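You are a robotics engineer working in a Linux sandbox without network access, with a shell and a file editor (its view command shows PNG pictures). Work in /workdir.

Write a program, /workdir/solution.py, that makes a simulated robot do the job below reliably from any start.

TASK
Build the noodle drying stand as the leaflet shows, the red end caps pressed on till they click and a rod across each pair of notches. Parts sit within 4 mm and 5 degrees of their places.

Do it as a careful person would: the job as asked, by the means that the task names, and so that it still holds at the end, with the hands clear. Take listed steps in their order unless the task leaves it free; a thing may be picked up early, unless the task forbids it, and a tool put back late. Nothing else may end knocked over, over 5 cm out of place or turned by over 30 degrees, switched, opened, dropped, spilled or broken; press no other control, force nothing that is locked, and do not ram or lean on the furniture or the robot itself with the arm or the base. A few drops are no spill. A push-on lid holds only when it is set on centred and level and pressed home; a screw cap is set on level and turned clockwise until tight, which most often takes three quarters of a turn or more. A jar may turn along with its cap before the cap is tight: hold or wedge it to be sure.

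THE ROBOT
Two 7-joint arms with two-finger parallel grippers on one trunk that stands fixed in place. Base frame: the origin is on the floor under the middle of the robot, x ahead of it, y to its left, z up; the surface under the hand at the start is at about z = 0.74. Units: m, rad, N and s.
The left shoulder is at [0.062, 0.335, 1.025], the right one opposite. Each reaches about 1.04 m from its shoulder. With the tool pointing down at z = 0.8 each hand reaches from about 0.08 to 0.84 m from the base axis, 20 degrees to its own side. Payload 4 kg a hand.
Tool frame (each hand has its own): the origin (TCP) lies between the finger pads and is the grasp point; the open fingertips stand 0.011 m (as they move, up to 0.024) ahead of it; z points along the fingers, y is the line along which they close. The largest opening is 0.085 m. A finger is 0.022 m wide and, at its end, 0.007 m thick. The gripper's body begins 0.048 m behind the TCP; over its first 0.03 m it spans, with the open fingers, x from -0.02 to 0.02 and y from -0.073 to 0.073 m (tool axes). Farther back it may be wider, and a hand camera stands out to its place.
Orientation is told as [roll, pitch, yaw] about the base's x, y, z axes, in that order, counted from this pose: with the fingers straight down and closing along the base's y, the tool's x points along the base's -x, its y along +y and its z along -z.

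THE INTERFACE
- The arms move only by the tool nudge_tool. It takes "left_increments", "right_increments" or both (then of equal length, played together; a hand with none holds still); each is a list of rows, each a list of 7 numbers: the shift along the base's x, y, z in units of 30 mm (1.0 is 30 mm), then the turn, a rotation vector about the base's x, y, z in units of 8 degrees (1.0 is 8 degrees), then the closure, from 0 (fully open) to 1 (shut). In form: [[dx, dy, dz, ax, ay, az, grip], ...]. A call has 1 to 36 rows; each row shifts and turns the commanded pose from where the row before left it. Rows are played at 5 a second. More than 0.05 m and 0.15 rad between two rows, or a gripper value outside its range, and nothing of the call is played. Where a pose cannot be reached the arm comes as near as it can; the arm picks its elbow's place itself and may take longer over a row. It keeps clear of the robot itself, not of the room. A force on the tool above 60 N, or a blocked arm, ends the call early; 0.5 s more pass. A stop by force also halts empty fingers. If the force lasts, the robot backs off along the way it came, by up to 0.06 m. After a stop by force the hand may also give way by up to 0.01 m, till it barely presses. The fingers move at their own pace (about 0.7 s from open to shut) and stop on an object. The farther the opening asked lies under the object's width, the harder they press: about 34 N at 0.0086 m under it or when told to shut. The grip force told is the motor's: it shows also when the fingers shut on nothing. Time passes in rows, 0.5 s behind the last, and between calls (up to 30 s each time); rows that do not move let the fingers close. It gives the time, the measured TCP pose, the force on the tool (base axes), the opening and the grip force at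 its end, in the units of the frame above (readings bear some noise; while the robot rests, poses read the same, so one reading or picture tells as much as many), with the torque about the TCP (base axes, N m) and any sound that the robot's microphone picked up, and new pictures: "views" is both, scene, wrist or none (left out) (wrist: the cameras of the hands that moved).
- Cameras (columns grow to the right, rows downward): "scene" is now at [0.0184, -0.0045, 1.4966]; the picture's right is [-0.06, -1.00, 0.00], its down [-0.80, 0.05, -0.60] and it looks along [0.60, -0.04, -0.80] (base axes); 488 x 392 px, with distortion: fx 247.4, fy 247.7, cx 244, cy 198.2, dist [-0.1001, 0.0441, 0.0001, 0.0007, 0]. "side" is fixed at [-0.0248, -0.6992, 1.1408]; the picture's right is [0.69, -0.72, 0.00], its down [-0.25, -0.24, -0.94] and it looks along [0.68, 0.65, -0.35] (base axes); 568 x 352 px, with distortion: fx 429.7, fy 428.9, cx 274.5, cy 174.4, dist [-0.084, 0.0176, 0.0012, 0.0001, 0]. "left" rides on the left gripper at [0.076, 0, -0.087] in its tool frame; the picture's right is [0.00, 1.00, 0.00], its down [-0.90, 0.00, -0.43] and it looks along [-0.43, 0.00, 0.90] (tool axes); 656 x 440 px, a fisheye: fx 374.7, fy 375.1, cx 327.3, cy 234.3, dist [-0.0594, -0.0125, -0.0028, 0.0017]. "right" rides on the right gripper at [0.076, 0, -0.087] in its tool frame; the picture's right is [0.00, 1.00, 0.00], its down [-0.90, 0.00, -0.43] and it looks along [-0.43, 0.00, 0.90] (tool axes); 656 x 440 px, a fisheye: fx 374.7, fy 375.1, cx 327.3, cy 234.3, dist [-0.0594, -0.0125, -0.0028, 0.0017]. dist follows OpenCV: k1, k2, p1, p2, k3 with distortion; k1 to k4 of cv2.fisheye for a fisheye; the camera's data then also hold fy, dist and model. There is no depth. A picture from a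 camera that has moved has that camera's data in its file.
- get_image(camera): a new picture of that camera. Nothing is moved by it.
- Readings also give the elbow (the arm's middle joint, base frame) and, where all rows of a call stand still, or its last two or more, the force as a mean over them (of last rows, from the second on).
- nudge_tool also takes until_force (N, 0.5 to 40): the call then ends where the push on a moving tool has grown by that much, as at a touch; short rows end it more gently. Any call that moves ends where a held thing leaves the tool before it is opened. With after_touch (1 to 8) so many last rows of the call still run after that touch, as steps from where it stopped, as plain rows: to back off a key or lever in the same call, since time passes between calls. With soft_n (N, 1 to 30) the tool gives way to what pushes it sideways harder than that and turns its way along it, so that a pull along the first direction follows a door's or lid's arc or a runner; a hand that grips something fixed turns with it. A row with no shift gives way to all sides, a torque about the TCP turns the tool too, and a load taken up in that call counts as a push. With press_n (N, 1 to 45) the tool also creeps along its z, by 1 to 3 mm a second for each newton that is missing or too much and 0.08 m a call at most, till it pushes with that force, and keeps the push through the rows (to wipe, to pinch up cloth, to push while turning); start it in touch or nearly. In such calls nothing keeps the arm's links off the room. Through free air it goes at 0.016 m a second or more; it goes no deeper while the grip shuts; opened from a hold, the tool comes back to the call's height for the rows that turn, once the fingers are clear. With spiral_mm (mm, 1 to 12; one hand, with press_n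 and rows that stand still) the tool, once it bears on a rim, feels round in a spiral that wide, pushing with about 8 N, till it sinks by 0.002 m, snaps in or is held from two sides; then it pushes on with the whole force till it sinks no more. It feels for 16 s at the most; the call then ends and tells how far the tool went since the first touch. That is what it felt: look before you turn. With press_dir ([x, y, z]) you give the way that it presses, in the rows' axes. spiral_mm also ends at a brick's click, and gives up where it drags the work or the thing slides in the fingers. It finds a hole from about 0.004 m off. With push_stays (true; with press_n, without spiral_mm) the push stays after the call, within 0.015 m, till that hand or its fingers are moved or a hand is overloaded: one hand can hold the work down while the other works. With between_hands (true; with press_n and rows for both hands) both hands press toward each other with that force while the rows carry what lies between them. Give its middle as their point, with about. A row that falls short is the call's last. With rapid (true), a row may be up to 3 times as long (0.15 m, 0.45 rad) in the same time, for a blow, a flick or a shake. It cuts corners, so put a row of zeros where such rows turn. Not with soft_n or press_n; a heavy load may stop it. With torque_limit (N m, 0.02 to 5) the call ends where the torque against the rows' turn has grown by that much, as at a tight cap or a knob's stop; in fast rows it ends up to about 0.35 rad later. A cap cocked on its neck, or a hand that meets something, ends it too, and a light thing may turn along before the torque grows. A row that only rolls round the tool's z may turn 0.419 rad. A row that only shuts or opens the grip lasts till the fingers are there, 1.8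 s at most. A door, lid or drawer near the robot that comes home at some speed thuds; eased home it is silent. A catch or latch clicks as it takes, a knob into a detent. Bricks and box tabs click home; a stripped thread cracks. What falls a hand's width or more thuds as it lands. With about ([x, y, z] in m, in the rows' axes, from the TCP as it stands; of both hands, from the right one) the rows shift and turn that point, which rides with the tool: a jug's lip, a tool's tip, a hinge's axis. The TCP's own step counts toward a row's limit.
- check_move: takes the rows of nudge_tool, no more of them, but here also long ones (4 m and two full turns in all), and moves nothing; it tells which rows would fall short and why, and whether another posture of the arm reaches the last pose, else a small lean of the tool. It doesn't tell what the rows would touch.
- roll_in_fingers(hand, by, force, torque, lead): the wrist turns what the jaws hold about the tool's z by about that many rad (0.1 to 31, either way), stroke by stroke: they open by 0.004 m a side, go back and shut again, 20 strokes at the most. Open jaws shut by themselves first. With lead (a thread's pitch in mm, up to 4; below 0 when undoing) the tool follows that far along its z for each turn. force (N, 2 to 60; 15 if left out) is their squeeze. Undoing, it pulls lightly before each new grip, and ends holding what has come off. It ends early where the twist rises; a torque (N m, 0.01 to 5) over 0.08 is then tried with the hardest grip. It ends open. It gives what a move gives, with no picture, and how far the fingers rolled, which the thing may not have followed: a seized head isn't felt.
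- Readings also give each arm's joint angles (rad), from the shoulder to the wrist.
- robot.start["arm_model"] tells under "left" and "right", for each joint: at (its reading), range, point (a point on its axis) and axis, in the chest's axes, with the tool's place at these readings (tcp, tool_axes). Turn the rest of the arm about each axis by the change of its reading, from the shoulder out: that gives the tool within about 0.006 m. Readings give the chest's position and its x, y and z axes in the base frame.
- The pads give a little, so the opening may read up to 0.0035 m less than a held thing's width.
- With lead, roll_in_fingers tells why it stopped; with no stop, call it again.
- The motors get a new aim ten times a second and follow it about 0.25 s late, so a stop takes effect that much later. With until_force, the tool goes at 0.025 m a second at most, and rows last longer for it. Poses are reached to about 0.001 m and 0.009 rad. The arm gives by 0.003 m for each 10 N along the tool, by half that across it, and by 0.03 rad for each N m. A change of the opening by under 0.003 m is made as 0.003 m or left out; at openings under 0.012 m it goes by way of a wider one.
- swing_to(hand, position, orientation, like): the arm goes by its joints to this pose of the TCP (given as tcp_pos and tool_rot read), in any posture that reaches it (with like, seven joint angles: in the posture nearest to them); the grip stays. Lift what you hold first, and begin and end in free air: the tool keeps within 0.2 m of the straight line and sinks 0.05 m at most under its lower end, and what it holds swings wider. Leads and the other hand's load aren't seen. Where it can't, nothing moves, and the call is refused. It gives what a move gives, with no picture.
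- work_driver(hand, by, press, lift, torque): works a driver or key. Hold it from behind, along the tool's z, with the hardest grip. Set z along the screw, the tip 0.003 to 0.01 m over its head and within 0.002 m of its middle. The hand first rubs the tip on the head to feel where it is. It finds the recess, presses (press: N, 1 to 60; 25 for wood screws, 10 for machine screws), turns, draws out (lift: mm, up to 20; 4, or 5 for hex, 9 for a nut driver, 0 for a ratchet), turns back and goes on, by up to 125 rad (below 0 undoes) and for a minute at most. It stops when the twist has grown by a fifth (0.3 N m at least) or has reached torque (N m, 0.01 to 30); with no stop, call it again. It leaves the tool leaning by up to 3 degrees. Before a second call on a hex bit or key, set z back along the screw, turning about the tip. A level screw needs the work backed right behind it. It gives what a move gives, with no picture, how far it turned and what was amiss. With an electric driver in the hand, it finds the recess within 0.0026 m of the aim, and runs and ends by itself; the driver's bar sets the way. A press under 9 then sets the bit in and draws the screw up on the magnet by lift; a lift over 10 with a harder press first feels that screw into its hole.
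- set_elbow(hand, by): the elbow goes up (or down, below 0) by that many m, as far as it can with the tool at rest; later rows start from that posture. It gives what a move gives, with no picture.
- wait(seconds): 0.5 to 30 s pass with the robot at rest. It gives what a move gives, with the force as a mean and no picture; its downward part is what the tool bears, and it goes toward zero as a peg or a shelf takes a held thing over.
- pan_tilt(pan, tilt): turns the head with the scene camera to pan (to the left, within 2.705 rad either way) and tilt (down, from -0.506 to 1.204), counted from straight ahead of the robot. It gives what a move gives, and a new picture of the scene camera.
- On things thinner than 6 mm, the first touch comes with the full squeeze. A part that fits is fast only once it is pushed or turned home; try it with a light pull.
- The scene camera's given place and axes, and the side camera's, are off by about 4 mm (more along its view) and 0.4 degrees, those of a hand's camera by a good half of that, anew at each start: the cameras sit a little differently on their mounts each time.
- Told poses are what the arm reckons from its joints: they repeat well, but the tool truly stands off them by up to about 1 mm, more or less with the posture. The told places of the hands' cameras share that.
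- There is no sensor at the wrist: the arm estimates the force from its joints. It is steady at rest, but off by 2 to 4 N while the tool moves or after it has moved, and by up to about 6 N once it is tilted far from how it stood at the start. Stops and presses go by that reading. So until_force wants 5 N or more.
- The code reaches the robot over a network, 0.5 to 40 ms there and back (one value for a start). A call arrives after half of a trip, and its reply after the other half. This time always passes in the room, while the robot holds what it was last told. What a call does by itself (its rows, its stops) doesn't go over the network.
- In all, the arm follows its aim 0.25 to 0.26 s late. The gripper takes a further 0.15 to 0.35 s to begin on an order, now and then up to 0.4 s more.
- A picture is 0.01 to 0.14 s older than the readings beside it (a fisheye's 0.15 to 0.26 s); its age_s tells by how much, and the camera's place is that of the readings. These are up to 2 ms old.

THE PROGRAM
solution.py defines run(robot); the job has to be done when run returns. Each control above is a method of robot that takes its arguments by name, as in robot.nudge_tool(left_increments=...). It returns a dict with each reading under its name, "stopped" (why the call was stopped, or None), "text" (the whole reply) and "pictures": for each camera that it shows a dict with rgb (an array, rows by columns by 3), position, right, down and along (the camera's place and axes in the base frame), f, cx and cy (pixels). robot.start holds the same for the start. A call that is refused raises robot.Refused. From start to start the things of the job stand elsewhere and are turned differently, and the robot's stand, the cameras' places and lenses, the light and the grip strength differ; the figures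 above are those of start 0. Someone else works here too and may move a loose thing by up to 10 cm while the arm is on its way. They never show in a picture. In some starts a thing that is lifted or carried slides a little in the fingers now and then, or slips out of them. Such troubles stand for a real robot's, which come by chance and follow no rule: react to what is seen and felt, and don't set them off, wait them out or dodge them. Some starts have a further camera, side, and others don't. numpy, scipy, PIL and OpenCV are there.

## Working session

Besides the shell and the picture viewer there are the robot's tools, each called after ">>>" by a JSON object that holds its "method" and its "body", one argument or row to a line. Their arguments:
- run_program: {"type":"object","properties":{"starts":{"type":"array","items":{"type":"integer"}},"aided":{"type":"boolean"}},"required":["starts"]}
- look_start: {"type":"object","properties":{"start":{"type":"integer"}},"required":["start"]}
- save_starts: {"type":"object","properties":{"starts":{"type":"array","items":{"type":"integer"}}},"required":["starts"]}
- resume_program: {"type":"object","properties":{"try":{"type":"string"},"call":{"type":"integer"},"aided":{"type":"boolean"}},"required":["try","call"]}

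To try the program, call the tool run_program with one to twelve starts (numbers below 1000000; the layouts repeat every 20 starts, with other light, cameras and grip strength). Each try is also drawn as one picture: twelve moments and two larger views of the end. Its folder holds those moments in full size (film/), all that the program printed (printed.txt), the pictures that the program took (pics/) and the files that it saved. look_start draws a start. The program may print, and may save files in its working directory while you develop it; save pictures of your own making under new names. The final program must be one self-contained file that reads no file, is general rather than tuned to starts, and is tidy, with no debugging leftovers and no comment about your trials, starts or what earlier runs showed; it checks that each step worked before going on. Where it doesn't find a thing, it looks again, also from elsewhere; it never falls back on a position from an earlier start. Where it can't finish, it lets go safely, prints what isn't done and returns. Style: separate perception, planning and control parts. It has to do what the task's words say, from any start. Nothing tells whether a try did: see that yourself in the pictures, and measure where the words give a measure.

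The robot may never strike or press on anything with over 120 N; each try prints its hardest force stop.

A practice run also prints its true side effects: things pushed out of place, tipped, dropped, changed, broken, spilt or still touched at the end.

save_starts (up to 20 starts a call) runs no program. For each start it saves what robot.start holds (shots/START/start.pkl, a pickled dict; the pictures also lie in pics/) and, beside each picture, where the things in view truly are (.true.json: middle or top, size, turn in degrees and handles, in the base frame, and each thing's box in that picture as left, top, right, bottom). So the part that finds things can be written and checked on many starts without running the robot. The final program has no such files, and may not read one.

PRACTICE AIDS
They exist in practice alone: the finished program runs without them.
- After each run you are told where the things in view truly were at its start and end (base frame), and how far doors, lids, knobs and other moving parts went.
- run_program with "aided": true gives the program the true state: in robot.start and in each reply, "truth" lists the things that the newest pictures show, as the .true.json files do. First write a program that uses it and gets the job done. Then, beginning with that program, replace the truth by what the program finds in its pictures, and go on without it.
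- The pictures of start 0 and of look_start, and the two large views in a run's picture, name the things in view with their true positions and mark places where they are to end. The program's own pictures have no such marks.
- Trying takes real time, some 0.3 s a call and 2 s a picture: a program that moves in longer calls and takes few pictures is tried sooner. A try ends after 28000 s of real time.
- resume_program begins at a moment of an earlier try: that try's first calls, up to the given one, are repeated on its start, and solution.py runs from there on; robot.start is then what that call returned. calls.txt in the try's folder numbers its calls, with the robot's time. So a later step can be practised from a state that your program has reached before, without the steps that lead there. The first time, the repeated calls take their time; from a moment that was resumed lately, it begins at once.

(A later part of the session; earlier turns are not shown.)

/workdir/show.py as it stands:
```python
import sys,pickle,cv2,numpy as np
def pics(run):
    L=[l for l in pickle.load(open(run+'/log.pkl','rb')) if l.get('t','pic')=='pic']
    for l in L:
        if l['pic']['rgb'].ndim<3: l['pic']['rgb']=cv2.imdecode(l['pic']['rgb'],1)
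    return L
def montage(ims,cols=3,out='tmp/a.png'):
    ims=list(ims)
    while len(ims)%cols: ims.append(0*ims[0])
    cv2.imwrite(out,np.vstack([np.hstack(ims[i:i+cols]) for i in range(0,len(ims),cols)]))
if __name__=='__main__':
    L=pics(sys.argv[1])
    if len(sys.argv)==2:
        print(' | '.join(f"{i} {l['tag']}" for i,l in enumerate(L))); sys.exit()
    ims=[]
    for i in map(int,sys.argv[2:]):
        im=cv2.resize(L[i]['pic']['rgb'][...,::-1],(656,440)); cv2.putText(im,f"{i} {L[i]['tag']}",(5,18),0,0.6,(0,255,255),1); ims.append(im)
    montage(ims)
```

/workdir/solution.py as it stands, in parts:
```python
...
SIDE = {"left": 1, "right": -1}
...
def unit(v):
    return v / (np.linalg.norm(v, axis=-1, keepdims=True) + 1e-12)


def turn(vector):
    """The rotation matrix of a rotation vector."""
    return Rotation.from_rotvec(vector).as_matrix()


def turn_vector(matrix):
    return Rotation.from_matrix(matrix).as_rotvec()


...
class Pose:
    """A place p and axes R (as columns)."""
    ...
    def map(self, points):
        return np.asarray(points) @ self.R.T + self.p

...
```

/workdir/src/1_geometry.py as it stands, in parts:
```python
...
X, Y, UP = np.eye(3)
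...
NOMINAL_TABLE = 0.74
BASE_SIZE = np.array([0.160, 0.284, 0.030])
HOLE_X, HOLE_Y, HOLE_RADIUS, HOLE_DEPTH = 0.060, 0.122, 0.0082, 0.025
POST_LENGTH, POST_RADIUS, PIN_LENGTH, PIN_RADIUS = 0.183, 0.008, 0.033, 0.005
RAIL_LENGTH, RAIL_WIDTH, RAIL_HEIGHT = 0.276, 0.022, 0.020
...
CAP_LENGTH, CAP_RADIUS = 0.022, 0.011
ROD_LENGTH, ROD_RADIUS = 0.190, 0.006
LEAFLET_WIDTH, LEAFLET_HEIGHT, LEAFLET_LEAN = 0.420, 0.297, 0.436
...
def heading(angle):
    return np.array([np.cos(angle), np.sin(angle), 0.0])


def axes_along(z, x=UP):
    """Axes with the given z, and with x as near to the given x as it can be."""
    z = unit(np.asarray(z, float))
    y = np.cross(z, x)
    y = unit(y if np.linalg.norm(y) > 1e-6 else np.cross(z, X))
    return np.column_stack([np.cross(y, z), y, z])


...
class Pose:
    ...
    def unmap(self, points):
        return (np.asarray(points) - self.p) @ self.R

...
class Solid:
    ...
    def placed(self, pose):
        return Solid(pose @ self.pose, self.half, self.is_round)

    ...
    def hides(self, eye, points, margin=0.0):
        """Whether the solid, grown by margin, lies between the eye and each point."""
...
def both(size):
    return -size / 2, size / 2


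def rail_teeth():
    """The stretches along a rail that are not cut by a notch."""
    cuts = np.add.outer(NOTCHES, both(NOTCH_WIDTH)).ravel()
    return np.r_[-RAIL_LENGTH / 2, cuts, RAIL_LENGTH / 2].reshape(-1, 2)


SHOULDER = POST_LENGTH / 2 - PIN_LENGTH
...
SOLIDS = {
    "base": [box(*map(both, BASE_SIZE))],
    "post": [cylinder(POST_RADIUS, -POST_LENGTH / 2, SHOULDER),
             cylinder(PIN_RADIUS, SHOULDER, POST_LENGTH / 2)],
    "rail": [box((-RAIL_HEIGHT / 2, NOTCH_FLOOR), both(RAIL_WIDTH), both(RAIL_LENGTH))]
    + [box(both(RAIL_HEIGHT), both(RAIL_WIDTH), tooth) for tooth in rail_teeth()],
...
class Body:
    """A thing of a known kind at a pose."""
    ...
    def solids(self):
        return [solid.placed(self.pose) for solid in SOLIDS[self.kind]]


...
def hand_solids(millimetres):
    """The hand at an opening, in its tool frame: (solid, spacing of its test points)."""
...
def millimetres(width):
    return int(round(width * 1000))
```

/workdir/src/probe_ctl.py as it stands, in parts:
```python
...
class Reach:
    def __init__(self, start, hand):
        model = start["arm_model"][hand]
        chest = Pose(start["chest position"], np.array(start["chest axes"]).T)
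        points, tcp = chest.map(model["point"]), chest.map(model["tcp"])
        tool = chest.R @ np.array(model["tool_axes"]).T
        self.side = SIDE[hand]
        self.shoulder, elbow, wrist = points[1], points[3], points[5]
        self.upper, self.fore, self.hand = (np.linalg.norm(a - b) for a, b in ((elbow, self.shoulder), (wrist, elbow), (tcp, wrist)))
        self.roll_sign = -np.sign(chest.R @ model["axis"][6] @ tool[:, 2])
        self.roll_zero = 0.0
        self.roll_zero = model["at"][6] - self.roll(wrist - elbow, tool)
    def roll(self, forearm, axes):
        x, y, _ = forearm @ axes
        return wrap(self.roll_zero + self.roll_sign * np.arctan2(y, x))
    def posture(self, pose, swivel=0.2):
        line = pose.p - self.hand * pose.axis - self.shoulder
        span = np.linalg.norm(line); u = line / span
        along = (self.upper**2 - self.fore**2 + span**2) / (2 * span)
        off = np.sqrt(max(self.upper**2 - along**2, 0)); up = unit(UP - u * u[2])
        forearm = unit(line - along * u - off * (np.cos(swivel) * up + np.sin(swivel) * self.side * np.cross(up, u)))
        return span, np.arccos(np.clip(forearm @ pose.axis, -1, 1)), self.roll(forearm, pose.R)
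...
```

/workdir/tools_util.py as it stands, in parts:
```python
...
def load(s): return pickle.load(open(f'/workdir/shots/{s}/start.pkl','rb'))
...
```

View /workdir/tmp/a.png

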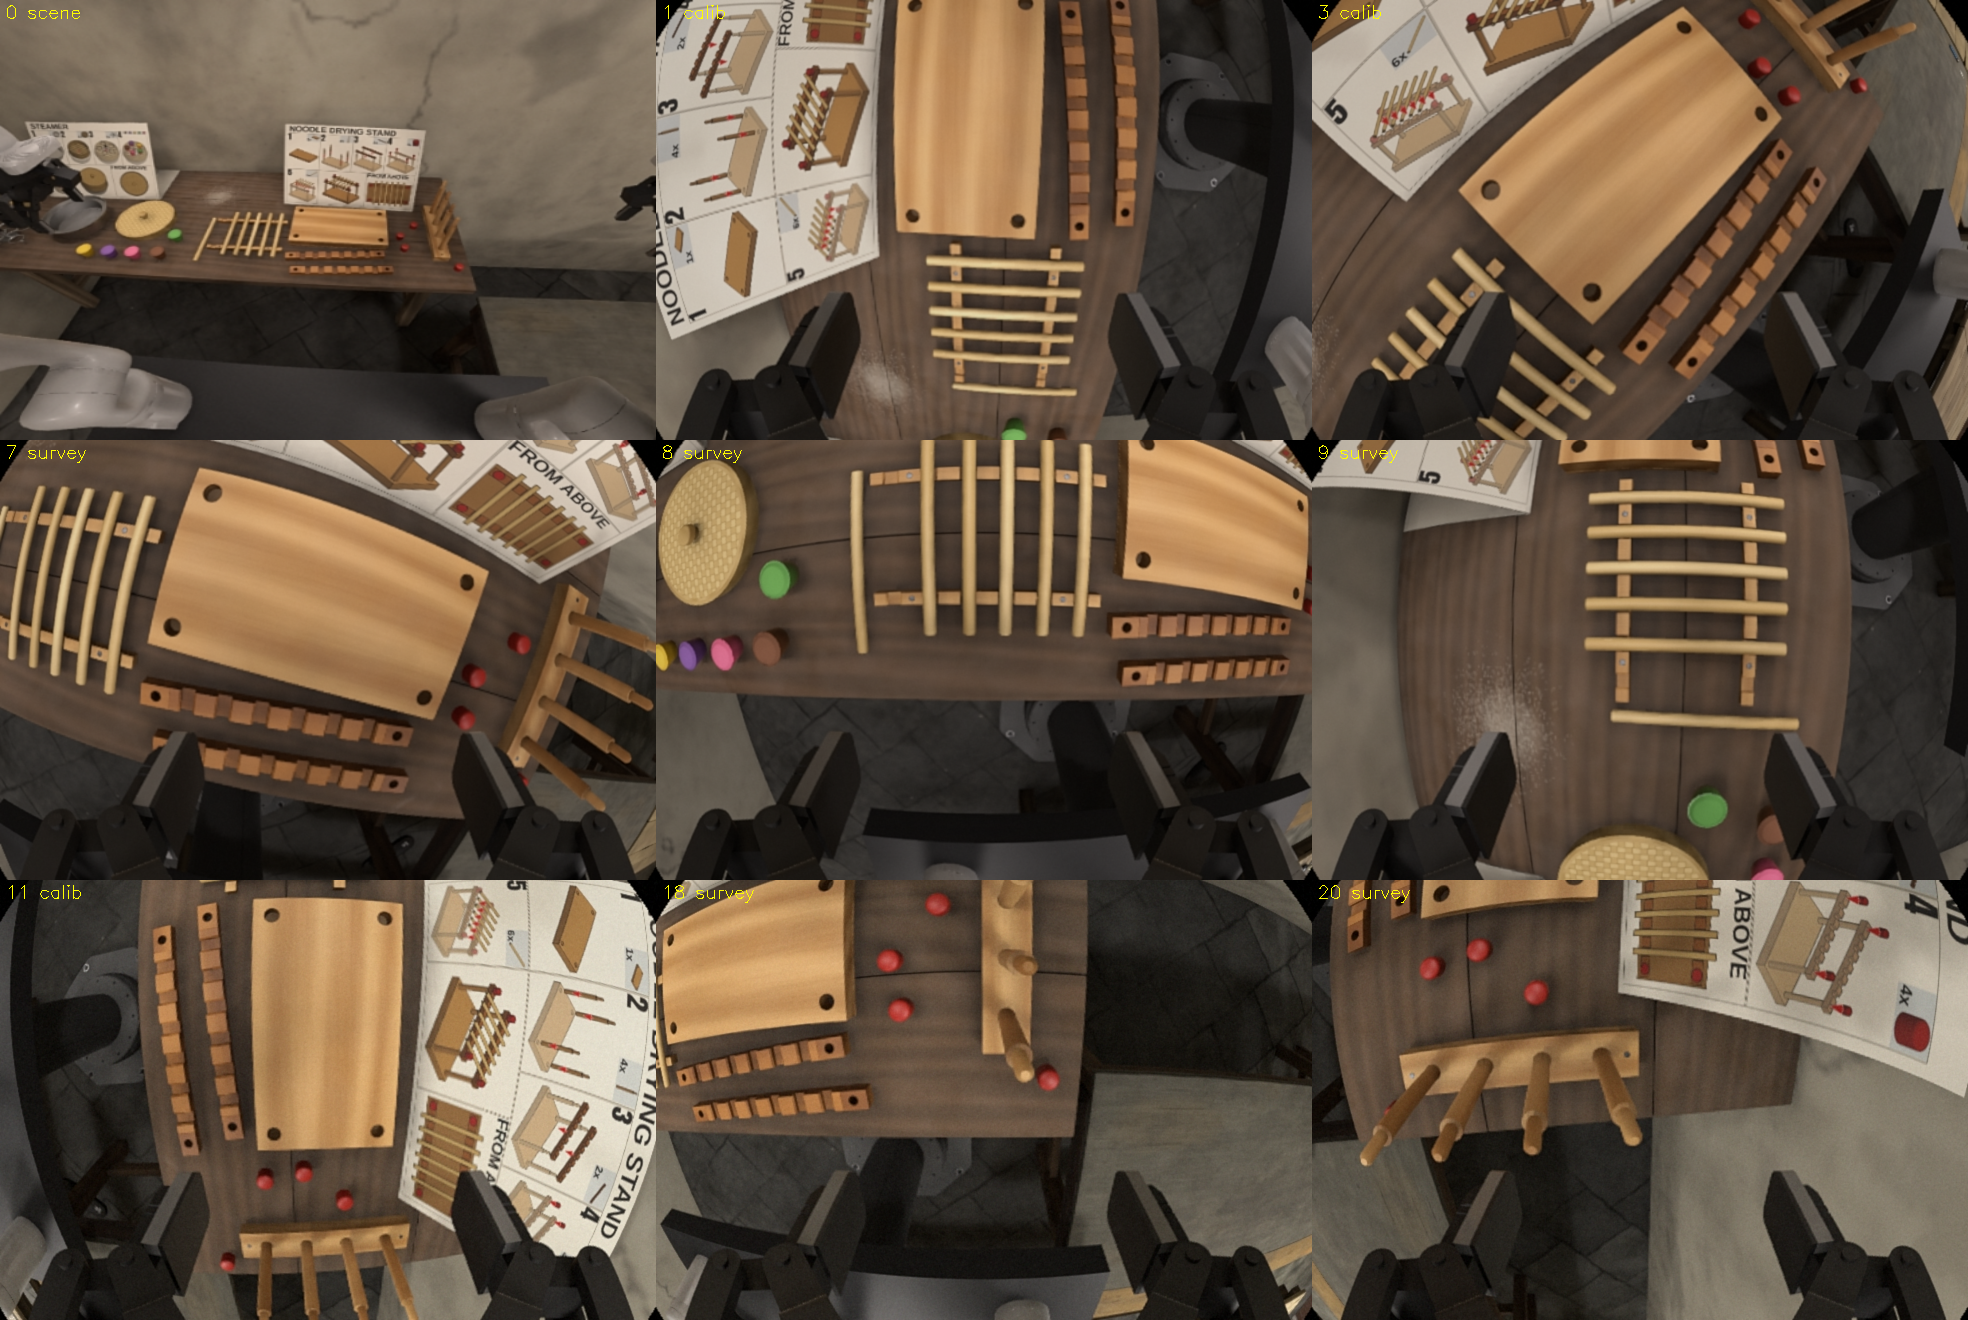

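```bash
cd /workdir; cat > ik_test.py <<'E'
import sys,pickle,numpy as np
import solution as S
from solution import *
class Chain:
    def __init__(s,m):
        s.at=np.array(m['at']); s.P=np.array(m['point'])+[0,0,1.0248]; s.A=unit(np.array(m['axis'])); s.tool=Pose(np.array(m['tcp'])+[0,0,1.0248],Rotation.from_matrix(np.array(m['tool_axes']).T).as_matrix()); s.lim=np.array(m['range'])
    def fk(s,q):
        T=Pose(); P=[];A=[]
        for p,a,R in zip(s.P,s.A,turn(s.A*(q-s.at)[:,None])):
            P.append(T.map(p)); A.append(T.R@a); T=T@Pose(p-R@p,R)
        T=T@s.tool; P=np.array(P);A=np.array(A)
        return T,np.vstack([np.cross(A,T.p-P).T,A.T])
D=[]
for r in ('012_start2','012_start6','012_start8','012_start11','012_start15'):
    L=pickle.load(open('runs/'+r+'/log.pkl','rb')); C={h:Chain(L[0]['model'][h]) for h in SIDE}; q={h:C[h].at for h in SIDE}
    for l in L:
        if l['t']!='move': continue
        h=l['h']; c=C[h]; x=q[h].copy(); T=c.fk(x)[0]
        for row in l['rows']:
            G=Pose(T.p+np.array(row[:3])*0.03,turn(np.array(row[3:6])*np.radians(8))@T.R)
            for f in (0.33,0.5,1,1):
                F,J=c.fk(x); x=x+np.linalg.pinv(J)@np.r_[G.p-F.p,turn_vector(G.R@F.R.T)]*f
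            T=G
        qq=np.array(l['q']); n=np.linalg.svd(c.fk(qq)[1])[2][-1]; n*=np.sign(n[0]) 
        if not l['short']: D.append((r,h,len(l['rows']),(qq-x)@n,qq,n,q[h]))
        q[h]=qq
e=np.array([d[3] for d in D]); print(len(e),e.std(),np.percentile(np.abs(e),[50,90,99]))
A=np.array([-(d[4]+d[6])/2*d[5]*d[2] for d in D]); A=np.c_[A,[d[5][3]*d[2] for d in D]]
x=np.linalg.lstsq(A,e,rcond=None)[0]; print(x,(e-A@x).std())
for d in sorted(D,key=lambda d:-abs(d[3]))[:8]: print(d[:3],round(d[3],2),np.round(d[6],1),np.round(d[4],1),np.round(d[5],1))
E
python ik_test.py
```

```text
165 0.08809389372149948 [0.0154739  0.07266111 0.50349759]
[ 0.00218021  0.04115968 -0.00204702 -0.05963515 -0.03986953  0.01664058
 -0.00149032 -0.04923729] 0.07558819819450249
('012_start2', 'left', 12) -0.68 [ 2.7 -1.1  1.4  1.1  1.4  1.7  0.9] [ 1.6 -0.8  1.2  1.6  0.7  1.8  1.2] [ 0.3 -0.4 -0.4 -0.   0.3  0.4 -0.5]
('012_start6', 'right', 10) 0.57 [ 0.3  0.2  0.6  2.1 -0.7  1.1  1.4] [ 1.3  0.3  0.9  1.9 -0.2  1.  -0.3] [ 0.5  0.2  0.7  0.  -0.3  0.1  0.3]
('012_start6', 'right', 6) -0.47 [ 2.1 -1.   1.2  1.8  1.1  1.7  0.7] [ 1.6 -0.8  1.1  1.6  0.7  1.8  1.2] [ 0.3 -0.4 -0.4 -0.   0.3  0.4 -0.5]
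('012_start6', 'right', 12) -0.19 [ 1.7 -0.8  1.1  2.   0.7  1.5 -0.7] [ 1.7 -1.2  1.   1.8  0.9  1.8  0.6] [ 0.3 -0.4 -0.5 -0.   0.3  0.5 -0.4]
('012_start11', 'left', 6) 0.17 [ 0.3  0.6 -0.4  0.9  0.2  1.6  0.9] [ 0.7  0.2 -0.2  2.   0.7  0.7  0.2] [ 0.6 -0.   0.7  0.  -0.2 -0.1  0.2]
('012_start2', 'left', 5) 0.16 [ 3.1 -1.1  1.7  1.2  1.1  1.5 -1. ] [ 3.1 -1.   1.6  1.2  1.2  1.5 -1.5] [ 0.  -0.3 -0.6 -0.   0.5  0.4 -0.2]
('012_start15', 'right', 11) 0.12 [ 0.8 -0.  -0.1  2.2  0.6  0.7  0.3] [ 0.3  0.3  0.6  1.9 -0.8  1.2  1.5] [ 0.6  0.1  0.7  0.  -0.2  0.2  0.2]
('012_start2', 'right', 5) 0.12 [ 0.3  0.8 -0.6  0.8  0.4  1.6  0.9] [ 0.6  0.4 -0.4  1.6  0.7  0.9  0.3] [ 0.5 -0.1  0.7  0.  -0.4 -0.2  0.3]
```

```bash
cd /workdir/src; cat > 2_perception.py <<'E'

# =============================================================================
# Perception: cameras, fitting the shapes' edges to pictures, finding things
# =============================================================================

EDGE_CONTRAST = 0.030       # least change of colour per pixel, over the brightness, at an edge
GOOD_FIT = 0.72             # share of a body's visible edges that the pictures have to show

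# How far a fitted pose may stray from the expected one: shifts, then turns.
LYING_FLAT = np.array([0.01, 0.01, 0.0004, 0.003, 0.003, 0.1])          # about the room's axes
LYING_ANYHOW = np.array([0.01, 0.01, 0.01, 0.1, 0.1, 0.1])
UNDISTURBED = np.array([0.004, 0.004, 0.0006, 0.006, 0.006, 0.03])
BETWEEN_PADS = np.array([0.004, 0.0015, 0.004, 0.008, 0.05, 0.008])     # about the tool's axes


class View:
    """A picture with its camera. hand is the solids of the hand that carries the camera."""

    def __init__(self, picture, hand=(), tool=None):
        u, _, vt = np.linalg.svd(np.column_stack([picture[k] for k in ("right", "down", "along")]))
        self.told = self.pose = Pose(picture["position"], u @ vt)
        self.focal = np.array([picture["f"], picture.get("fy", picture["f"])])
        self.centre = np.array([picture["cx"], picture["cy"]])
        self.dist = np.r_[picture.get("dist", []), np.zeros(5)]
        self.fisheye = picture.get("model") == "fisheye"
        self.rgb = cv2.GaussianBlur(np.asarray(picture["rgb"], np.float32), (0, 0), 0.6)
        self.hand, self.tool = list(hand), tool

    def remount(self, error):
        """Correct the camera's told pose by a shift and a turn about its own axes."""
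        self.pose = self.told @ Pose(error[:3], turn(error[3:6]))
        return self

    def project(self, points):
        q, k = self.pose.unmap(points), self.dist
        x, y, z = q[..., 0], q[..., 1], q[..., 2]
        if self.fisheye:
            r = np.hypot(x, y) + 1e-12
            t = np.minimum(np.arctan2(r, z), 1.3)
            scale = t * np.polyval([k[3], k[2], k[1], k[0], 1], t * t) / r
            u, v = x * scale, y * scale
        else:
            x, y = x / np.maximum(z, 1e-3), y / np.maximum(z, 1e-3)
            r2 = x * x + y * y
            scale = np.polyval([k[4], k[1], k[0], 1], r2)
            u = x * scale + 2 * k[2] * x * y + k[3] * (r2 + 2 * x * x)
            v = y * scale + 2 * k[3] * x * y + k[2] * (r2 + 2 * y * y)
        return np.stack([u, v], -1) * self.focal + self.centre

    def in_frame(self, pixels, border=3):
        size = np.array(self.rgb.shape[1::-1])
        return ((pixels > border) & (pixels < size - 1 - border)).all(-1)

    def sample(self, pixels, image=None):
        """The picture's values at a two-dimensional array of pixel places."""
        pixels = np.clip(pixels, -9999, 9999).astype(np.float32)
        return cv2.remap(self.rgb if image is None else image, pixels[..., 0], pixels[..., 1],
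                         cv2.INTER_LINEAR, borderMode=cv2.BORDER_REPLICATE)

    def hidden(self, points, solids, margin):
        hidden = np.zeros(len(points), bool)
        for solid in solids:
            hidden |= solid.hides(self.pose.p, points, margin)
        return hidden

    @functools.cached_property
    def unblocked(self):
        """One where the hand is not in the picture, else zero."""
        mask = np.ones(self.rgb.shape[:2], np.uint8)
        for solid in self.hand:
            skin = solid.skin(0.01)
            skin = skin[self.pose.unmap(skin)[:, 2] > 0.03]
            if len(skin) > 2:
                cv2.fillConvexPoly(mask, cv2.convexHull(self.project(skin).astype(np.int32)), 0)
        dark = ndimage.minimum_filter(self.rgb.max(2), 5) < 0.55 * np.median(self.rgb.max(2))
        return 1.0 - np.float32(ndimage.binary_dilation(mask == 0, iterations=6) & (dark | ndimage.binary_erosion(mask == 0, iterations=12, border_value=1)))

    def shows(self, pixels):
        free = self.sample(pixels.reshape(-1, pixels.shape[-2], 2), self.unblocked) > 0.99
        return self.in_frame(pixels) & free.reshape(pixels.shape[:-1])


# ---- the edges of the shapes: rows of (point, direction, whether it marks an end) ----

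def line_edge(a, b, step=0.006, end=False):
    a, b = np.array(a, float), np.array(b, float)
    count = max(int(np.linalg.norm(b - a) / step), 1)
    points = a + np.outer((np.arange(count) + 0.5) / count, b - a)
    return np.c_[points, np.tile(unit(b - a), (count, 1)), np.full(count, end)]


def ring_edge(pose, radius, count=20, end=True):
    angles = np.linspace(0, 2 * np.pi, count, endpoint=False)
    spokes = np.c_[np.cos(angles), np.sin(angles), 0 * angles]
    return np.c_[pose.map(radius * spokes), np.cross(UP, spokes) @ pose.R.T, np.full(count, end)]


def loop_edge(corners, step, end=False):
    return np.vstack([line_edge(a, b, step, end) for a, b in zip(corners, np.roll(corners, -1, 0))])


def flank_edges(radius, z0, z1, eye, step=0.006):
    """The two lines along which a cylinder turns away from the eye."""
    middle = np.arctan2(eye[1], eye[0])
    spread = np.arccos(min(radius / np.hypot(eye[0], eye[1]), 1))
    flanks = [radius * heading(middle + s * spread) for s in (1, -1)]
    return np.vstack([line_edge(f + z0 * UP, f + z1 * UP, step) for f in flanks])


SQUARE = np.array([(1, 1), (1, -1), (-1, -1), (-1, 1)])


@functools.lru_cache(None)
def fixed_edges(kind):
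    if kind == "base":
        top = np.c_[SQUARE, np.ones(4)] * BASE_SIZE / 2
        holes = [ring_edge(Pose((x * HOLE_X, y * HOLE_Y, top[0, 2])), HOLE_RADIUS) for x, y in SQUARE]
        return np.vstack([loop_edge(top, 0.008), *holes])
    if kind == "leaflet":
        sheet = np.c_[np.zeros(4), SQUARE * (LEAFLET_WIDTH / 2, LEAFLET_HEIGHT / 2) + (0, LEAFLET_HEIGHT / 2)]
        return loop_edge(sheet @ turn(LEAFLET_LEAN * Y).T, 0.01)
    if kind == "rail":
        h, w, l = RAIL_HEIGHT / 2, RAIL_WIDTH / 2, RAIL_LENGTH / 2
        edges = [line_edge((-h, s * w, -l), (-h, s * w, l)) for s in (1, -1)]
        edges += [line_edge((h, s * w, a), (h, s * w, b)) for s in (1, -1) for a, b in rail_teeth()]
        edges += [line_edge((h, -w, z), (h, w, z), end=True) for z in rail_teeth().ravel()[1:-1]]
        for s in (1, -1):
            edges.append(loop_edge(np.c_[SQUARE * (h, w), np.full(4, s * l)], 0.004, True))
            edges += [ring_edge(Pose((x, 0, s * HOLE_Y), axes_along(X)), 0.0055, 12) for x in (h, -h)]
        return np.vstack(edges)
    rings = {
        "post": [(-POST_LENGTH / 2, POST_RADIUS), (SHOULDER, POST_RADIUS), (POST_LENGTH / 2, 0.003)],
        "cap": [(-CAP_LENGTH / 2, CAP_RADIUS), (CAP_LENGTH / 2 - 0.0007, CAP_RADIUS - 0.0007)],
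        "rod": [(z, ROD_RADIUS) for z in both(ROD_LENGTH)],
    }
    return np.vstack([ring_edge(Pose(z * UP), radius) for z, radius in rings[kind]])


def visible_edges(view, body, others):
    """The body's edge points that the view can see, with their directions and end marks."""
    edges = fixed_edges(body.kind)
    eye = body.pose.unmap(view.pose.p)
    for solid in SOLIDS[body.kind]:
        if solid.is_round:
            radius, half, z = solid.half[0], solid.half[2], solid.pose.p[2]
            flanks = flank_edges(radius, z - half + 0.002, z + half - 0.003, eye, min(0.006, half / 5))
            edges = np.vstack([edges, flanks])
    points = body.pose.map(edges[:, :3])
    keep = view.shows(view.project(points)) & ~view.hidden(points, body.solids(), -0.0004)
    keep[keep] = ~view.hidden(points[keep], others, 0.0008)
    return points[keep], edges[keep, 3:6] @ body.pose.R.T, edges[keep, 6] > 0


def edge_profiles(view, points, directions, offsets):
    """Each edge point's pixel, its normal, and the contrast at the offsets along that normal."""
    pixels = view.project(points)
    along = unit(view.project(points + 0.001 * directions) - pixels)
    normals = along[:, ::-1] * (1, -1)
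    steps = np.r_[offsets[0] - 1, offsets[0] - 0.5, offsets, offsets[-1] + 0.5, offsets[-1] + 1]
    places = pixels[:, None] + steps[:, None] * normals[:, None]
    colours = sum(view.sample(places + a * along[:, None]) for a in (-1.5, 0, 1.5)) / 3
    change = np.linalg.norm(colours[:, 4:] - colours[:, :-4], axis=2) / 2
    return pixels, normals, change, np.linalg.norm(colours[:, 2:-2], axis=2) + 40


class Matches:
    """For each visible edge point of a body, the picture's edge within reach (pixels) of it."""

    def __init__(self, view, body, others, reach):
        self.view = view
        self.points, directions, self.ends = visible_edges(view, body, others)
        self.found = np.zeros(len(self.points), bool)
        self.offsets = np.zeros(len(self.points))
        self.normals = self.targets = np.zeros((len(self.points), 2))
        if not len(self.points):
            return
        steps = np.arange(-reach - 0.5, reach + 0.6, 0.5)
        pixels, self.normals, change, level = edge_profiles(view, self.points, directions, steps)
        before, here, after = change[:, :-2], change[:, 1:-1], change[:, 2:]
        contrast = here / level[:, 1:-1]
        peaks = (here >= before) & (here > after) & (contrast > EDGE_CONTRAST)
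        merit = peaks * np.sqrt(contrast) * np.exp(-(steps[1:-1] / reach) ** 2)
        best = np.arange(len(merit)), merit.argmax(1)
        curve = np.minimum(before[best] + after[best] - 2 * here[best], -1e-6)
        self.found = peaks[best]
        self.offsets = steps[1:-1][best[1]] + 0.25 * (before[best] - after[best]) / curve * self.found
        self.targets = pixels + self.offsets[:, None] * self.normals

    def misses(self, points):
        """How far (pixels) the picture's edges lie from these places of the edge points."""
        return ((self.targets - self.view.project(points)) * self.normals).sum(1) * self.found


class Fit:
    """A body at its fitted pose, and how well the pictures bear that out."""

    def __init__(self, body, views, others):
        self.body, self.pose = body, body.pose
        matches = [Matches(view, body, others, 2.0) for view in views]
        hits = np.concatenate([m.found & (np.abs(m.offsets) < 1.3) for m in matches])
        ends = np.concatenate([m.ends for m in matches])
        self.count = len(hits)
        self.sides = hits[~ends].sum() / ((~ends).sum() + 1)
        self.ends = hits[ends].sum() / (ends.sum() + 1)
        self.support = 0.6 * self.sides + 0.4 * self.ends

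    @property
    def good(self):
        return self.support > GOOD_FIT


def fit_body(body, views, others=(), leeway=UNDISTURBED, axes=np.eye(3), reaches=(6, 4, 2, 2)):
    """Shift and turn a body, within the leeway about the given axes, till its edges match."""
    def moved(x):
        return Pose(body.pose.p + axes @ x[:3], turn(axes @ x[3:]) @ body.pose.R)

    x = np.zeros(6)
    for reach in reaches:
        start = moved(x)
        matches = [Matches(view, Body(body.kind, start), others, reach) for view in views]
        slopes, misses = [np.zeros((0, 6))], [np.zeros(0)]
        for m in matches:
            here = m.misses(m.points)
            push = np.column_stack([(here - m.misses(m.points + 1e-4 * a)) / 1e-4 for a in np.eye(3)])
            slopes.append(np.c_[push @ axes, np.cross(m.points - start.p, push) @ axes])
            misses.append(here)
        slopes, misses, step = np.vstack(slopes), np.concatenate(misses), np.zeros(6)
        for softness in (reach, reach / 2, reach / 3, reach / 3):
            weighted = slopes.T / (1 + ((misses - slopes @ step) / softness) ** 2) ** 2
            step = np.linalg.solve(weighted @ slopes + np.diag(leeway ** -2.0),
                                   weighted @ misses - x / leeway ** 2)
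        x = x + step
    return Fit(Body(body.kind, moved(x)), views, others)


def best_fit(bodies, views, others=(), **how):
    return max((fit_body(body, views, others, **how) for body in bodies), key=lambda fit: fit.support)


# ---- coarse finding, on maps of level planes ----

class Plan:
    """A square grid on the table, about a centre."""

    def __init__(self, centre, radius, step):
        self.step, self.size = step, 2 * int(radius / step) + 1
        self.centre = np.array([centre[0], centre[1], 0])

    def points(self, z, angle=0.0):
        """The grid at a height, turned by the angle: rows run along that heading."""
        ticks = (np.arange(self.size) - self.size // 2) * self.step
        return (self.centre + z * UP + ticks[None, :, None] * heading(angle)
                + ticks[:, None, None] * heading(angle + np.pi / 2))

    def turned(self, image, angle):
        """A map made on the unturned grid, as on the grid turned by the angle."""
        warp = cv2.getRotationMatrix2D((self.size // 2, self.size // 2), np.degrees(angle), 1)
        return cv2.warpAffine(image, warp, (self.size, self.size))

    def place(self, row, column, z, angle=0.0):
        u, v = (column - self.size // 2) * self.step, (row - self.size // 2) * self.step
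        return self.centre + z * UP + u * heading(angle) + v * heading(angle + np.pi / 2)

    def mean(self, image, length, width):
        return cv2.blur(image, tuple(2 * int(d / self.step / 2) + 1 for d in (length, width)))

    def peaks(self, score, spacing, least, most):
        """(score, row, column) of the highest separate peaks."""
        tops = score >= cv2.dilate(score, np.ones((2 * int(spacing / self.step) + 1,) * 2, np.uint8))
        rows, columns = np.nonzero(tops & (score > least))
        return sorted(zip(score[rows, columns], rows, columns), reverse=True)[:most]


def ramp(value, low, high):
    return np.clip((value - low) / (high - low), 0, 1).astype(np.float32)


def table_colour(view, base):
    """The table's colour in this view: the commonest among the darker ones round the base."""
    pixels = view.project(Plan(base.p, 0.5, 0.008).points(base.p[2] - BASE_SIZE[2] / 2))
    colours = view.sample(pixels)[view.shows(pixels)]
    return colours


def find_base(view):
    """The base's rough pose: the oblong of its size that is warmest in colour against its border."""
    plan = Plan((0.52, 0), 0.6, 0.004)
    top = NOMINAL_TABLE + BASE_SIZE[2]
    pixels = view.project(plan.points(top))
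    colours = view.sample(pixels)
    warmth = (colours[..., 0] - colours[..., 2]) * view.shows(pixels)
    candidates = []
    for angle in np.radians(np.arange(-90, 90, 3)):
        image = plan.turned(warmth, angle)
        score = 2 * plan.mean(image, *BASE_SIZE[:2]) - plan.mean(image, *BASE_SIZE[:2] + 0.04)
        row, column = np.unravel_index(score.argmax(), score.shape)
        place = plan.place(row, column, top - BASE_SIZE[2] / 2, angle)
        candidates.append((score.max(), Pose(place, turn(angle * UP))))
    return max(candidates, key=lambda c: c[0])[1]


def calibrate(views, base):
    """The mounting error of the views' camera and the base's pose, from views of the bare base."""
    def unpack(x):
        for view in views:
            view.remount(x[:6])
        return Pose(base.p + x[6:9], turn(x[9] * UP) @ base.R)

    def misses(x):
        pose = unpack(x)
        edges = [m.misses(pose.map(points)) for m, points in matches]
        return np.concatenate([*edges, x[:6] / np.repeat([0.003, 0.005], 3)])

    x, loose = np.zeros(10), LYING_FLAT + [0.01, 0.01, 0.005, 0, 0, 0]
    poses = [fit_body(Body("base", base), [view], (), loose, reaches=(16, 12, 8, 4, 2)).pose for view in views]
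    for _ in range(2):
        matches = [Matches(view, Body("base", pose), (), 2.0) for view, pose in zip(views, poses)]
        matches = [(m, pose.unmap(m.points)) for m, pose in zip(matches, poses)]
        x = least_squares(misses, x, x_scale=1e-3, loss="soft_l1", f_scale=0.4).x
        poses = [unpack(x)] * len(views)
    return x[:6], Fit(Body("base", poses[0]), views, ())

E
cd ..; cat > pt.py <<'E'
import sys,time,importlib.util
exec(open('src/1_geometry.py').read()+open('src/2_perception.py').read())
from show import pics,montage
def mkview(l):
    tool=Pose(*l['pose'])
    if l['cam'] not in SIDE: return View(l['pic'])
    return View(l['pic'],[s.placed(tool) for s,_ in hand_solids(millimetres(l['w']))],tool)
def draw(v,bodies,others=(),sc=1,mask=True):
    im=np.clip(v.rgb,0,255).astype(np.uint8)[...,::-1].copy()
    if mask: im[v.unblocked<0.5]+=np.uint8([40,0,0])
    im=cv2.resize(im,None,fx=sc,fy=sc,interpolation=cv2.INTER_CUBIC)
    for b in bodies:
        m=Matches(v,b,[s for o in bodies if o is not b for s in o.solids()]+list(others),2.0)
        for p,ok in zip(v.project(m.points),m.found&(np.abs(m.offsets)<1.3)):
            cv2.circle(im,tuple(np.round(((p+0.5)*sc-0.5)*16).astype(int)),12,(0,255,0) if ok else (255,0,255),-1,cv2.LINE_AA,4)
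    return im
E
cat > t1.py <<'E'
exec(open('pt.py').read())
ims=[]
for r in (2,6,8,11,15):
    L=pics(f'runs/012_start{r}'); t=time.time(); b=find_base(mkview(L[0])); T=[t for t in L[0]['truth'] if t['name']=='wooden base'][0]
    print(r,T['centre'],T['yaw']+90,np.round(b.p,3),np.round(np.degrees(turn_vector(b.R)[2]),1),round(time.time()-t,2))
    for h in SIDE:
        V=[mkview(l) for l in L if l['cam']==h and l['tag']=='calib']; t=time.time()
        x,f=calibrate(V,b); print('   ',h,np.round(x*1e3,1),np.round((f.pose.p-T['centre'])*1e3,1),np.round(np.degrees(turn_vector(f.pose.R)[2]),2),round(f.sides,2),round(f.ends,2),round(time.time()-t,2))
        if r in(6,8,11): ims.append(draw(V[2],[f.body]))
montage(ims)
E
python t1.py
```

```text
2 [0.628, 0.004, 0.755] -1.0 [0.62  0.004 0.755] 0.0 0.07
    left [ 2.2 -1.1  6.2  2.1 -6.7  1.2] [-0.6 -2.7 -2.3] -1.31 1.0 0.99 0.3
    right [-1.5 -2.7  2.3 -7.3  2.   5.3] [ 0.4 -0.  -1.9] -1.04 0.97 0.96 0.32
6 [0.433, -0.133, 0.755] -2.0 [ 0.436 -0.128  0.755] 0.0 0.07
    left [ 2.8 -0.2  1.9  0.8  2.   7.7] [ 0.5 -0.4 -0.5] -1.87 1.0 1.0 0.3
    right [  0.5   2.1  -2.7  -1.5  -0.3 -12.9] [ 0.2  0.5 -0.4] -1.05 1.0 1.0 0.3
8 [0.536, -0.169, 0.755] 0.0 [ 0.544 -0.164  0.755] 0.0 0.07
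    left [ -1.1  -3.6  -2.2  -8.2   9.  -11.4] [ 0.1 -0.6 -2.2] 0.59 1.0 1.0 0.32
    right [-1.   0.8 -1.2  2.6 -3.7  2.4] [-1.1 -0.2 -0.4] 0.08 1.0 1.0 0.32
11 [0.538, 0.066, 0.755] -3.0 [0.528 0.076 0.755] -3.0 0.07
    left [  0.1   1.2  -0.2  -5.3   0.6 -10.7] [-0.1 -1.1 -0.7] -2.69 1.0 1.0 0.33
    right [-1.6 -2.9  0.2 -5.1 -1.3  4.5] [ 0.  -0.5 -2. ] -3.75 1.0 1.0 0.37
15 [0.481, -0.137, 0.755] 1.0 [ 0.484 -0.14   0.755] 0.0 0.07
    left [ -0.1  -3.8   7.6  -2.1   5.3 -12.7] [ 1.  -0.8 -1.8] 1.87 1.0 1.0 0.32
    right [-0.7 -0.3 -2.5 -4.3 -0.8 -8.9] [ 0.3 -0.4 -0.7] 1.82 0.99 0.98 0.3
```

View /workdir/tmp/a.png

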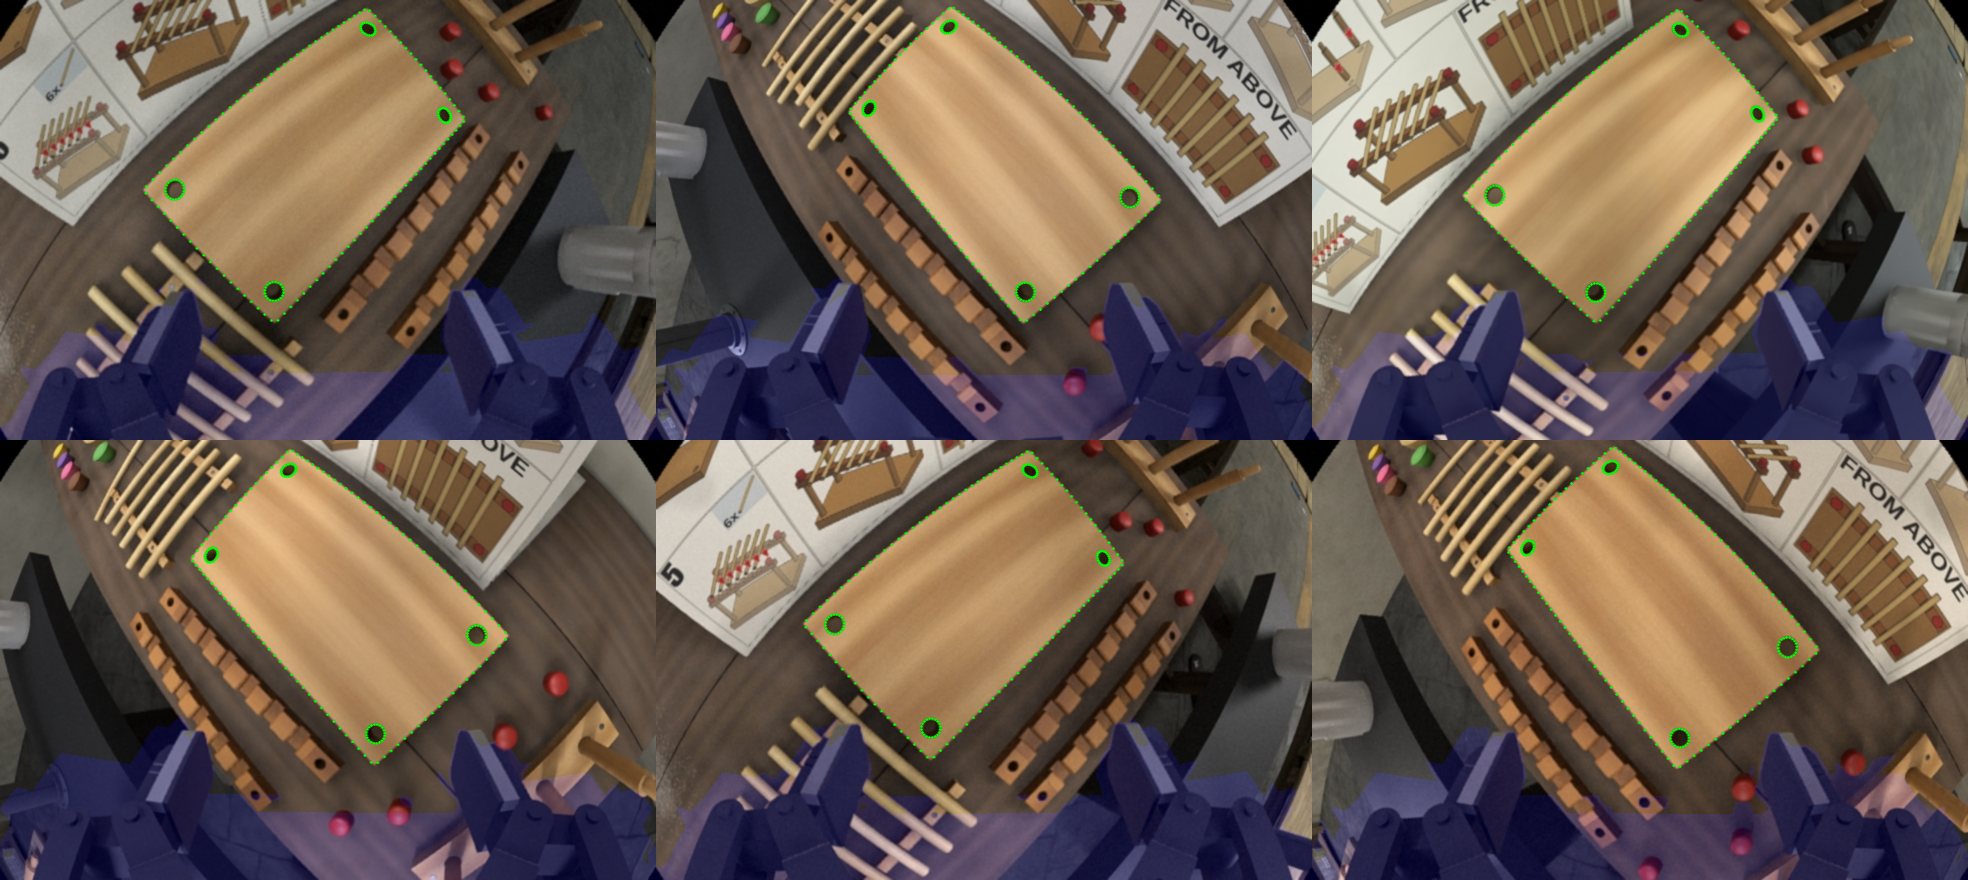

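```bash
cd /workdir; python - <<'E'
s=open('src/2_perception.py').read()
a=s.index('    def misses(self, points):'); b=s.index('class Fit:')
s=s[:a]+'''    def slopes(self, frame):
        """How the offsets shrink as the body shifts along, and turns about, the frame's axes."""
        pixels = self.view.project(self.points)
        push = np.column_stack([((self.view.project(self.points + 1e-4 * a) - pixels) * self.normals).sum(1)
                                for a in np.eye(3)]) * self.found[:, None] / 1e-4
        return np.c_[push @ frame.R, np.cross(self.points - frame.p, push) @ frame.R]


def robust_step(slopes, offsets, so_far, leeway, reach):
    """The step that best removes the offsets, heedless of stray ones, with so_far + step in the leeway."""
    step = np.zeros(len(leeway))
    for softness in (reach, reach / 2, reach / 3, reach / 3):
        weighted = slopes.T / (1 + ((offsets - slopes @ step) / softness) ** 2) ** 2
        step = np.linalg.solve(weighted @ slopes + np.diag(leeway ** -2.0),
                               weighted @ offsets - so_far / leeway ** 2)
    return step


'''+s[b:]
s=s.replace("        self.normals = self.targets = np.zeros","        self.normals = np.zeros").replace("        self.targets = pixels + self.offsets[:, None] * self.normals\n","")
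s=s.replace("self.offsets = steps[1:-1][best[1]] + 0.25 * (before[best] - after[best]) / curve * self.found","self.offsets = (steps[1:-1][best[1]] + 0.25 * (before[best] - after[best]) / curve) * self.found")
a=s.index("        slopes, misses = [np.zeros((0, 6))]"); b=s.index('    return Fit(Body(body.kind, moved(x))')
s=s[:a]+'''        slopes = np.vstack([m.slopes(Pose(start.p, axes)) for m in matches])
        x = x + robust_step(slopes, np.concatenate([m.offsets for m in matches]), x, leeway, reach)
'''+s[b:]
a=s.index('def calibrate(')
s=s[:a]+'''def calibrate(views, base):
    """The mounting error of the views' camera and the base's pose, from views of the base.

    Besides these, each view gets a small error of its own, for the arm's posture.
    """
    loose = LYING_FLAT + [0.01, 0.01, 0.005, 0, 0, 0]
    leeway = np.r_[MOUNT_ERROR, 0.02, 0.02, TABLE_ERROR, 1e-5, 1e-5, 0.1, np.tile(ARM_ERROR, len(views))]
    x = np.zeros(len(leeway))
    for view in views:
        view.remount(x[:6])
    poses = [fit_body(Body("base", base), [view], (), loose, reaches=(16, 12, 8, 4, 2)).pose for view in views]
    for _ in range(3):
        common = Pose(base.p + x[6:9], turn(x[9:12]) @ base.R)
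        slopes, offsets = [], []
        for i, (view, pose) in enumerate(zip(views, poses)):
            m, mine = Matches(view, Body("base", pose), (), 2.0), slice(12 + 6 * i, 18 + 6 * i)
            rows = np.zeros((len(m.points), len(x)))
            rows[:, :6], rows[:, 6:12] = -m.slopes(view.pose), m.slopes(Pose(common.p))
            rows[:, mine] = m.slopes(Pose(view.tool.p))
            lead = np.r_[pose.p - common.p, turn_vector(pose.R @ common.R.T)]
            slopes.append(rows)
            offsets.append(m.offsets + rows[:, 6:12] @ lead - rows[:, mine] @ x[mine])
        x = x + robust_step(np.vstack(slopes), np.concatenate(offsets), x, leeway, 20.0)
        common = Pose(base.p + x[6:9], turn(x[9:12]) @ base.R)
        poses = [fit_body(Body("base", common), [view.remount(x[:6])], reaches=(4, 2)).pose for view in views]
    DBG.append(x)
    return x[:6], Fit(Body("base", common), views, ())

DBG=[]
'''
s=s.replace("\n\nclass View:",'''MOUNT_ERROR = np.array([0.002, 0.002, 0.003, 0.004, 0.004, 0.004])
ARM_ERROR = np.array([0.0004, 0.0004, 0.0004, 0.001, 0.001, 0.001])
TABLE_ERROR = 0.01


class View:''',1).replace("tool's axes\n\nMOUNT","tool's axes\nMOUNT")
open('src/2_perception.py','w').write(s)
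s=open('t1.py').read().replace(" and l['tag']=='calib'","").replace("round(time.time()-t,2))\n        if","round(time.time()-t,2),np.round(DBG[-1][12:].reshape(-1,6).std(0)*1e3,2))\n        if")
open('t1.py','w').write(s)
E
python t1.py
```

```text
2 [0.628, 0.004, 0.755] -1.0 [0.62  0.004 0.755] 0.0 0.07
    left [ 1.8 -0.6  4.5  3.  -3.8 -6.3] [-0.3 -2.5 -0.5] -0.84 0.97 0.94 0.48 [0.37 0.24 0.27 0.58 0.61 0.6 ]
    right [-0.6 -1.2  2.1 -3.9 -0.   2.7] [ 0.1 -0.1 -1.3] -0.93 0.97 0.95 0.49 [0.11 0.28 0.33 0.41 0.2  1.5 ]
6 [0.433, -0.133, 0.755] -2.0 [ 0.436 -0.128  0.755] 0.0 0.07
    left [ 2.7 -0.7  1.7  0.1  2.8  5.4] [ 0.7 -0.3 -0.6] -1.73 1.0 1.0 0.49 [0.15 0.21 0.17 0.4  0.23 0.48]
    right [-0.1  1.9 -2.6 -1.8 -1.8 -2.1] [ 0.2  0.5 -0.6] -1.65 1.0 1.0 0.49 [0.2  0.17 0.23 0.56 0.31 0.42]
8 [0.536, -0.169, 0.755] 0.0 [ 0.544 -0.164  0.755] 0.0 0.07
    left [-0.5 -0.5 -3.5 -1.2  5.5  0.1] [-0.5 -0.2 -0.6] -0.07 0.87 0.91 0.48 [0.47 0.4  0.29 1.09 0.93 0.49]
    right [-0.8  1.3 -1.1  3.3 -4.5  3.9] [-1.2  0.  -0.4] -0.02 1.0 1.0 0.5 [0.18 0.3  0.18 0.46 0.33 0.44]
11 [0.538, 0.066, 0.755] -3.0 [0.528 0.076 0.755] -3.0 0.07
    left [-2.9 -4.8  6.3  1.   2.8 -4.5] [ 4.6  4.1 -8.4] -2.95 0.36 0.32 0.5 [1.22 1.22 0.61 2.04 2.15 0.64]
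    right [-0.4 -0.3 -4.4 -7.2 -1.5 13.7] [-0.9  0.7  5.2] -4.31 0.39 0.35 0.5 [0.93 1.14 0.9  2.09 1.75 1.21]
15 [0.481, -0.137, 0.755] 1.0 [ 0.484 -0.14   0.755] 0.0 0.07
    left [ 1.4 -2.8  6.7 -0.1 -1.6 -2.5] [ 0.8 -0.6 -0.7] 1.24 0.99 1.0 0.51 [0.27 0.22 0.17 0.48 0.42 0.32]
    right [-0.5 -0.2 -2.5 -3.9 -3.1 -1.5] [ 0.3 -0.4 -0.6] 1.36 0.99 0.98 0.49 [0.11 0.31 0.24 0.69 0.1  0.6 ]
```

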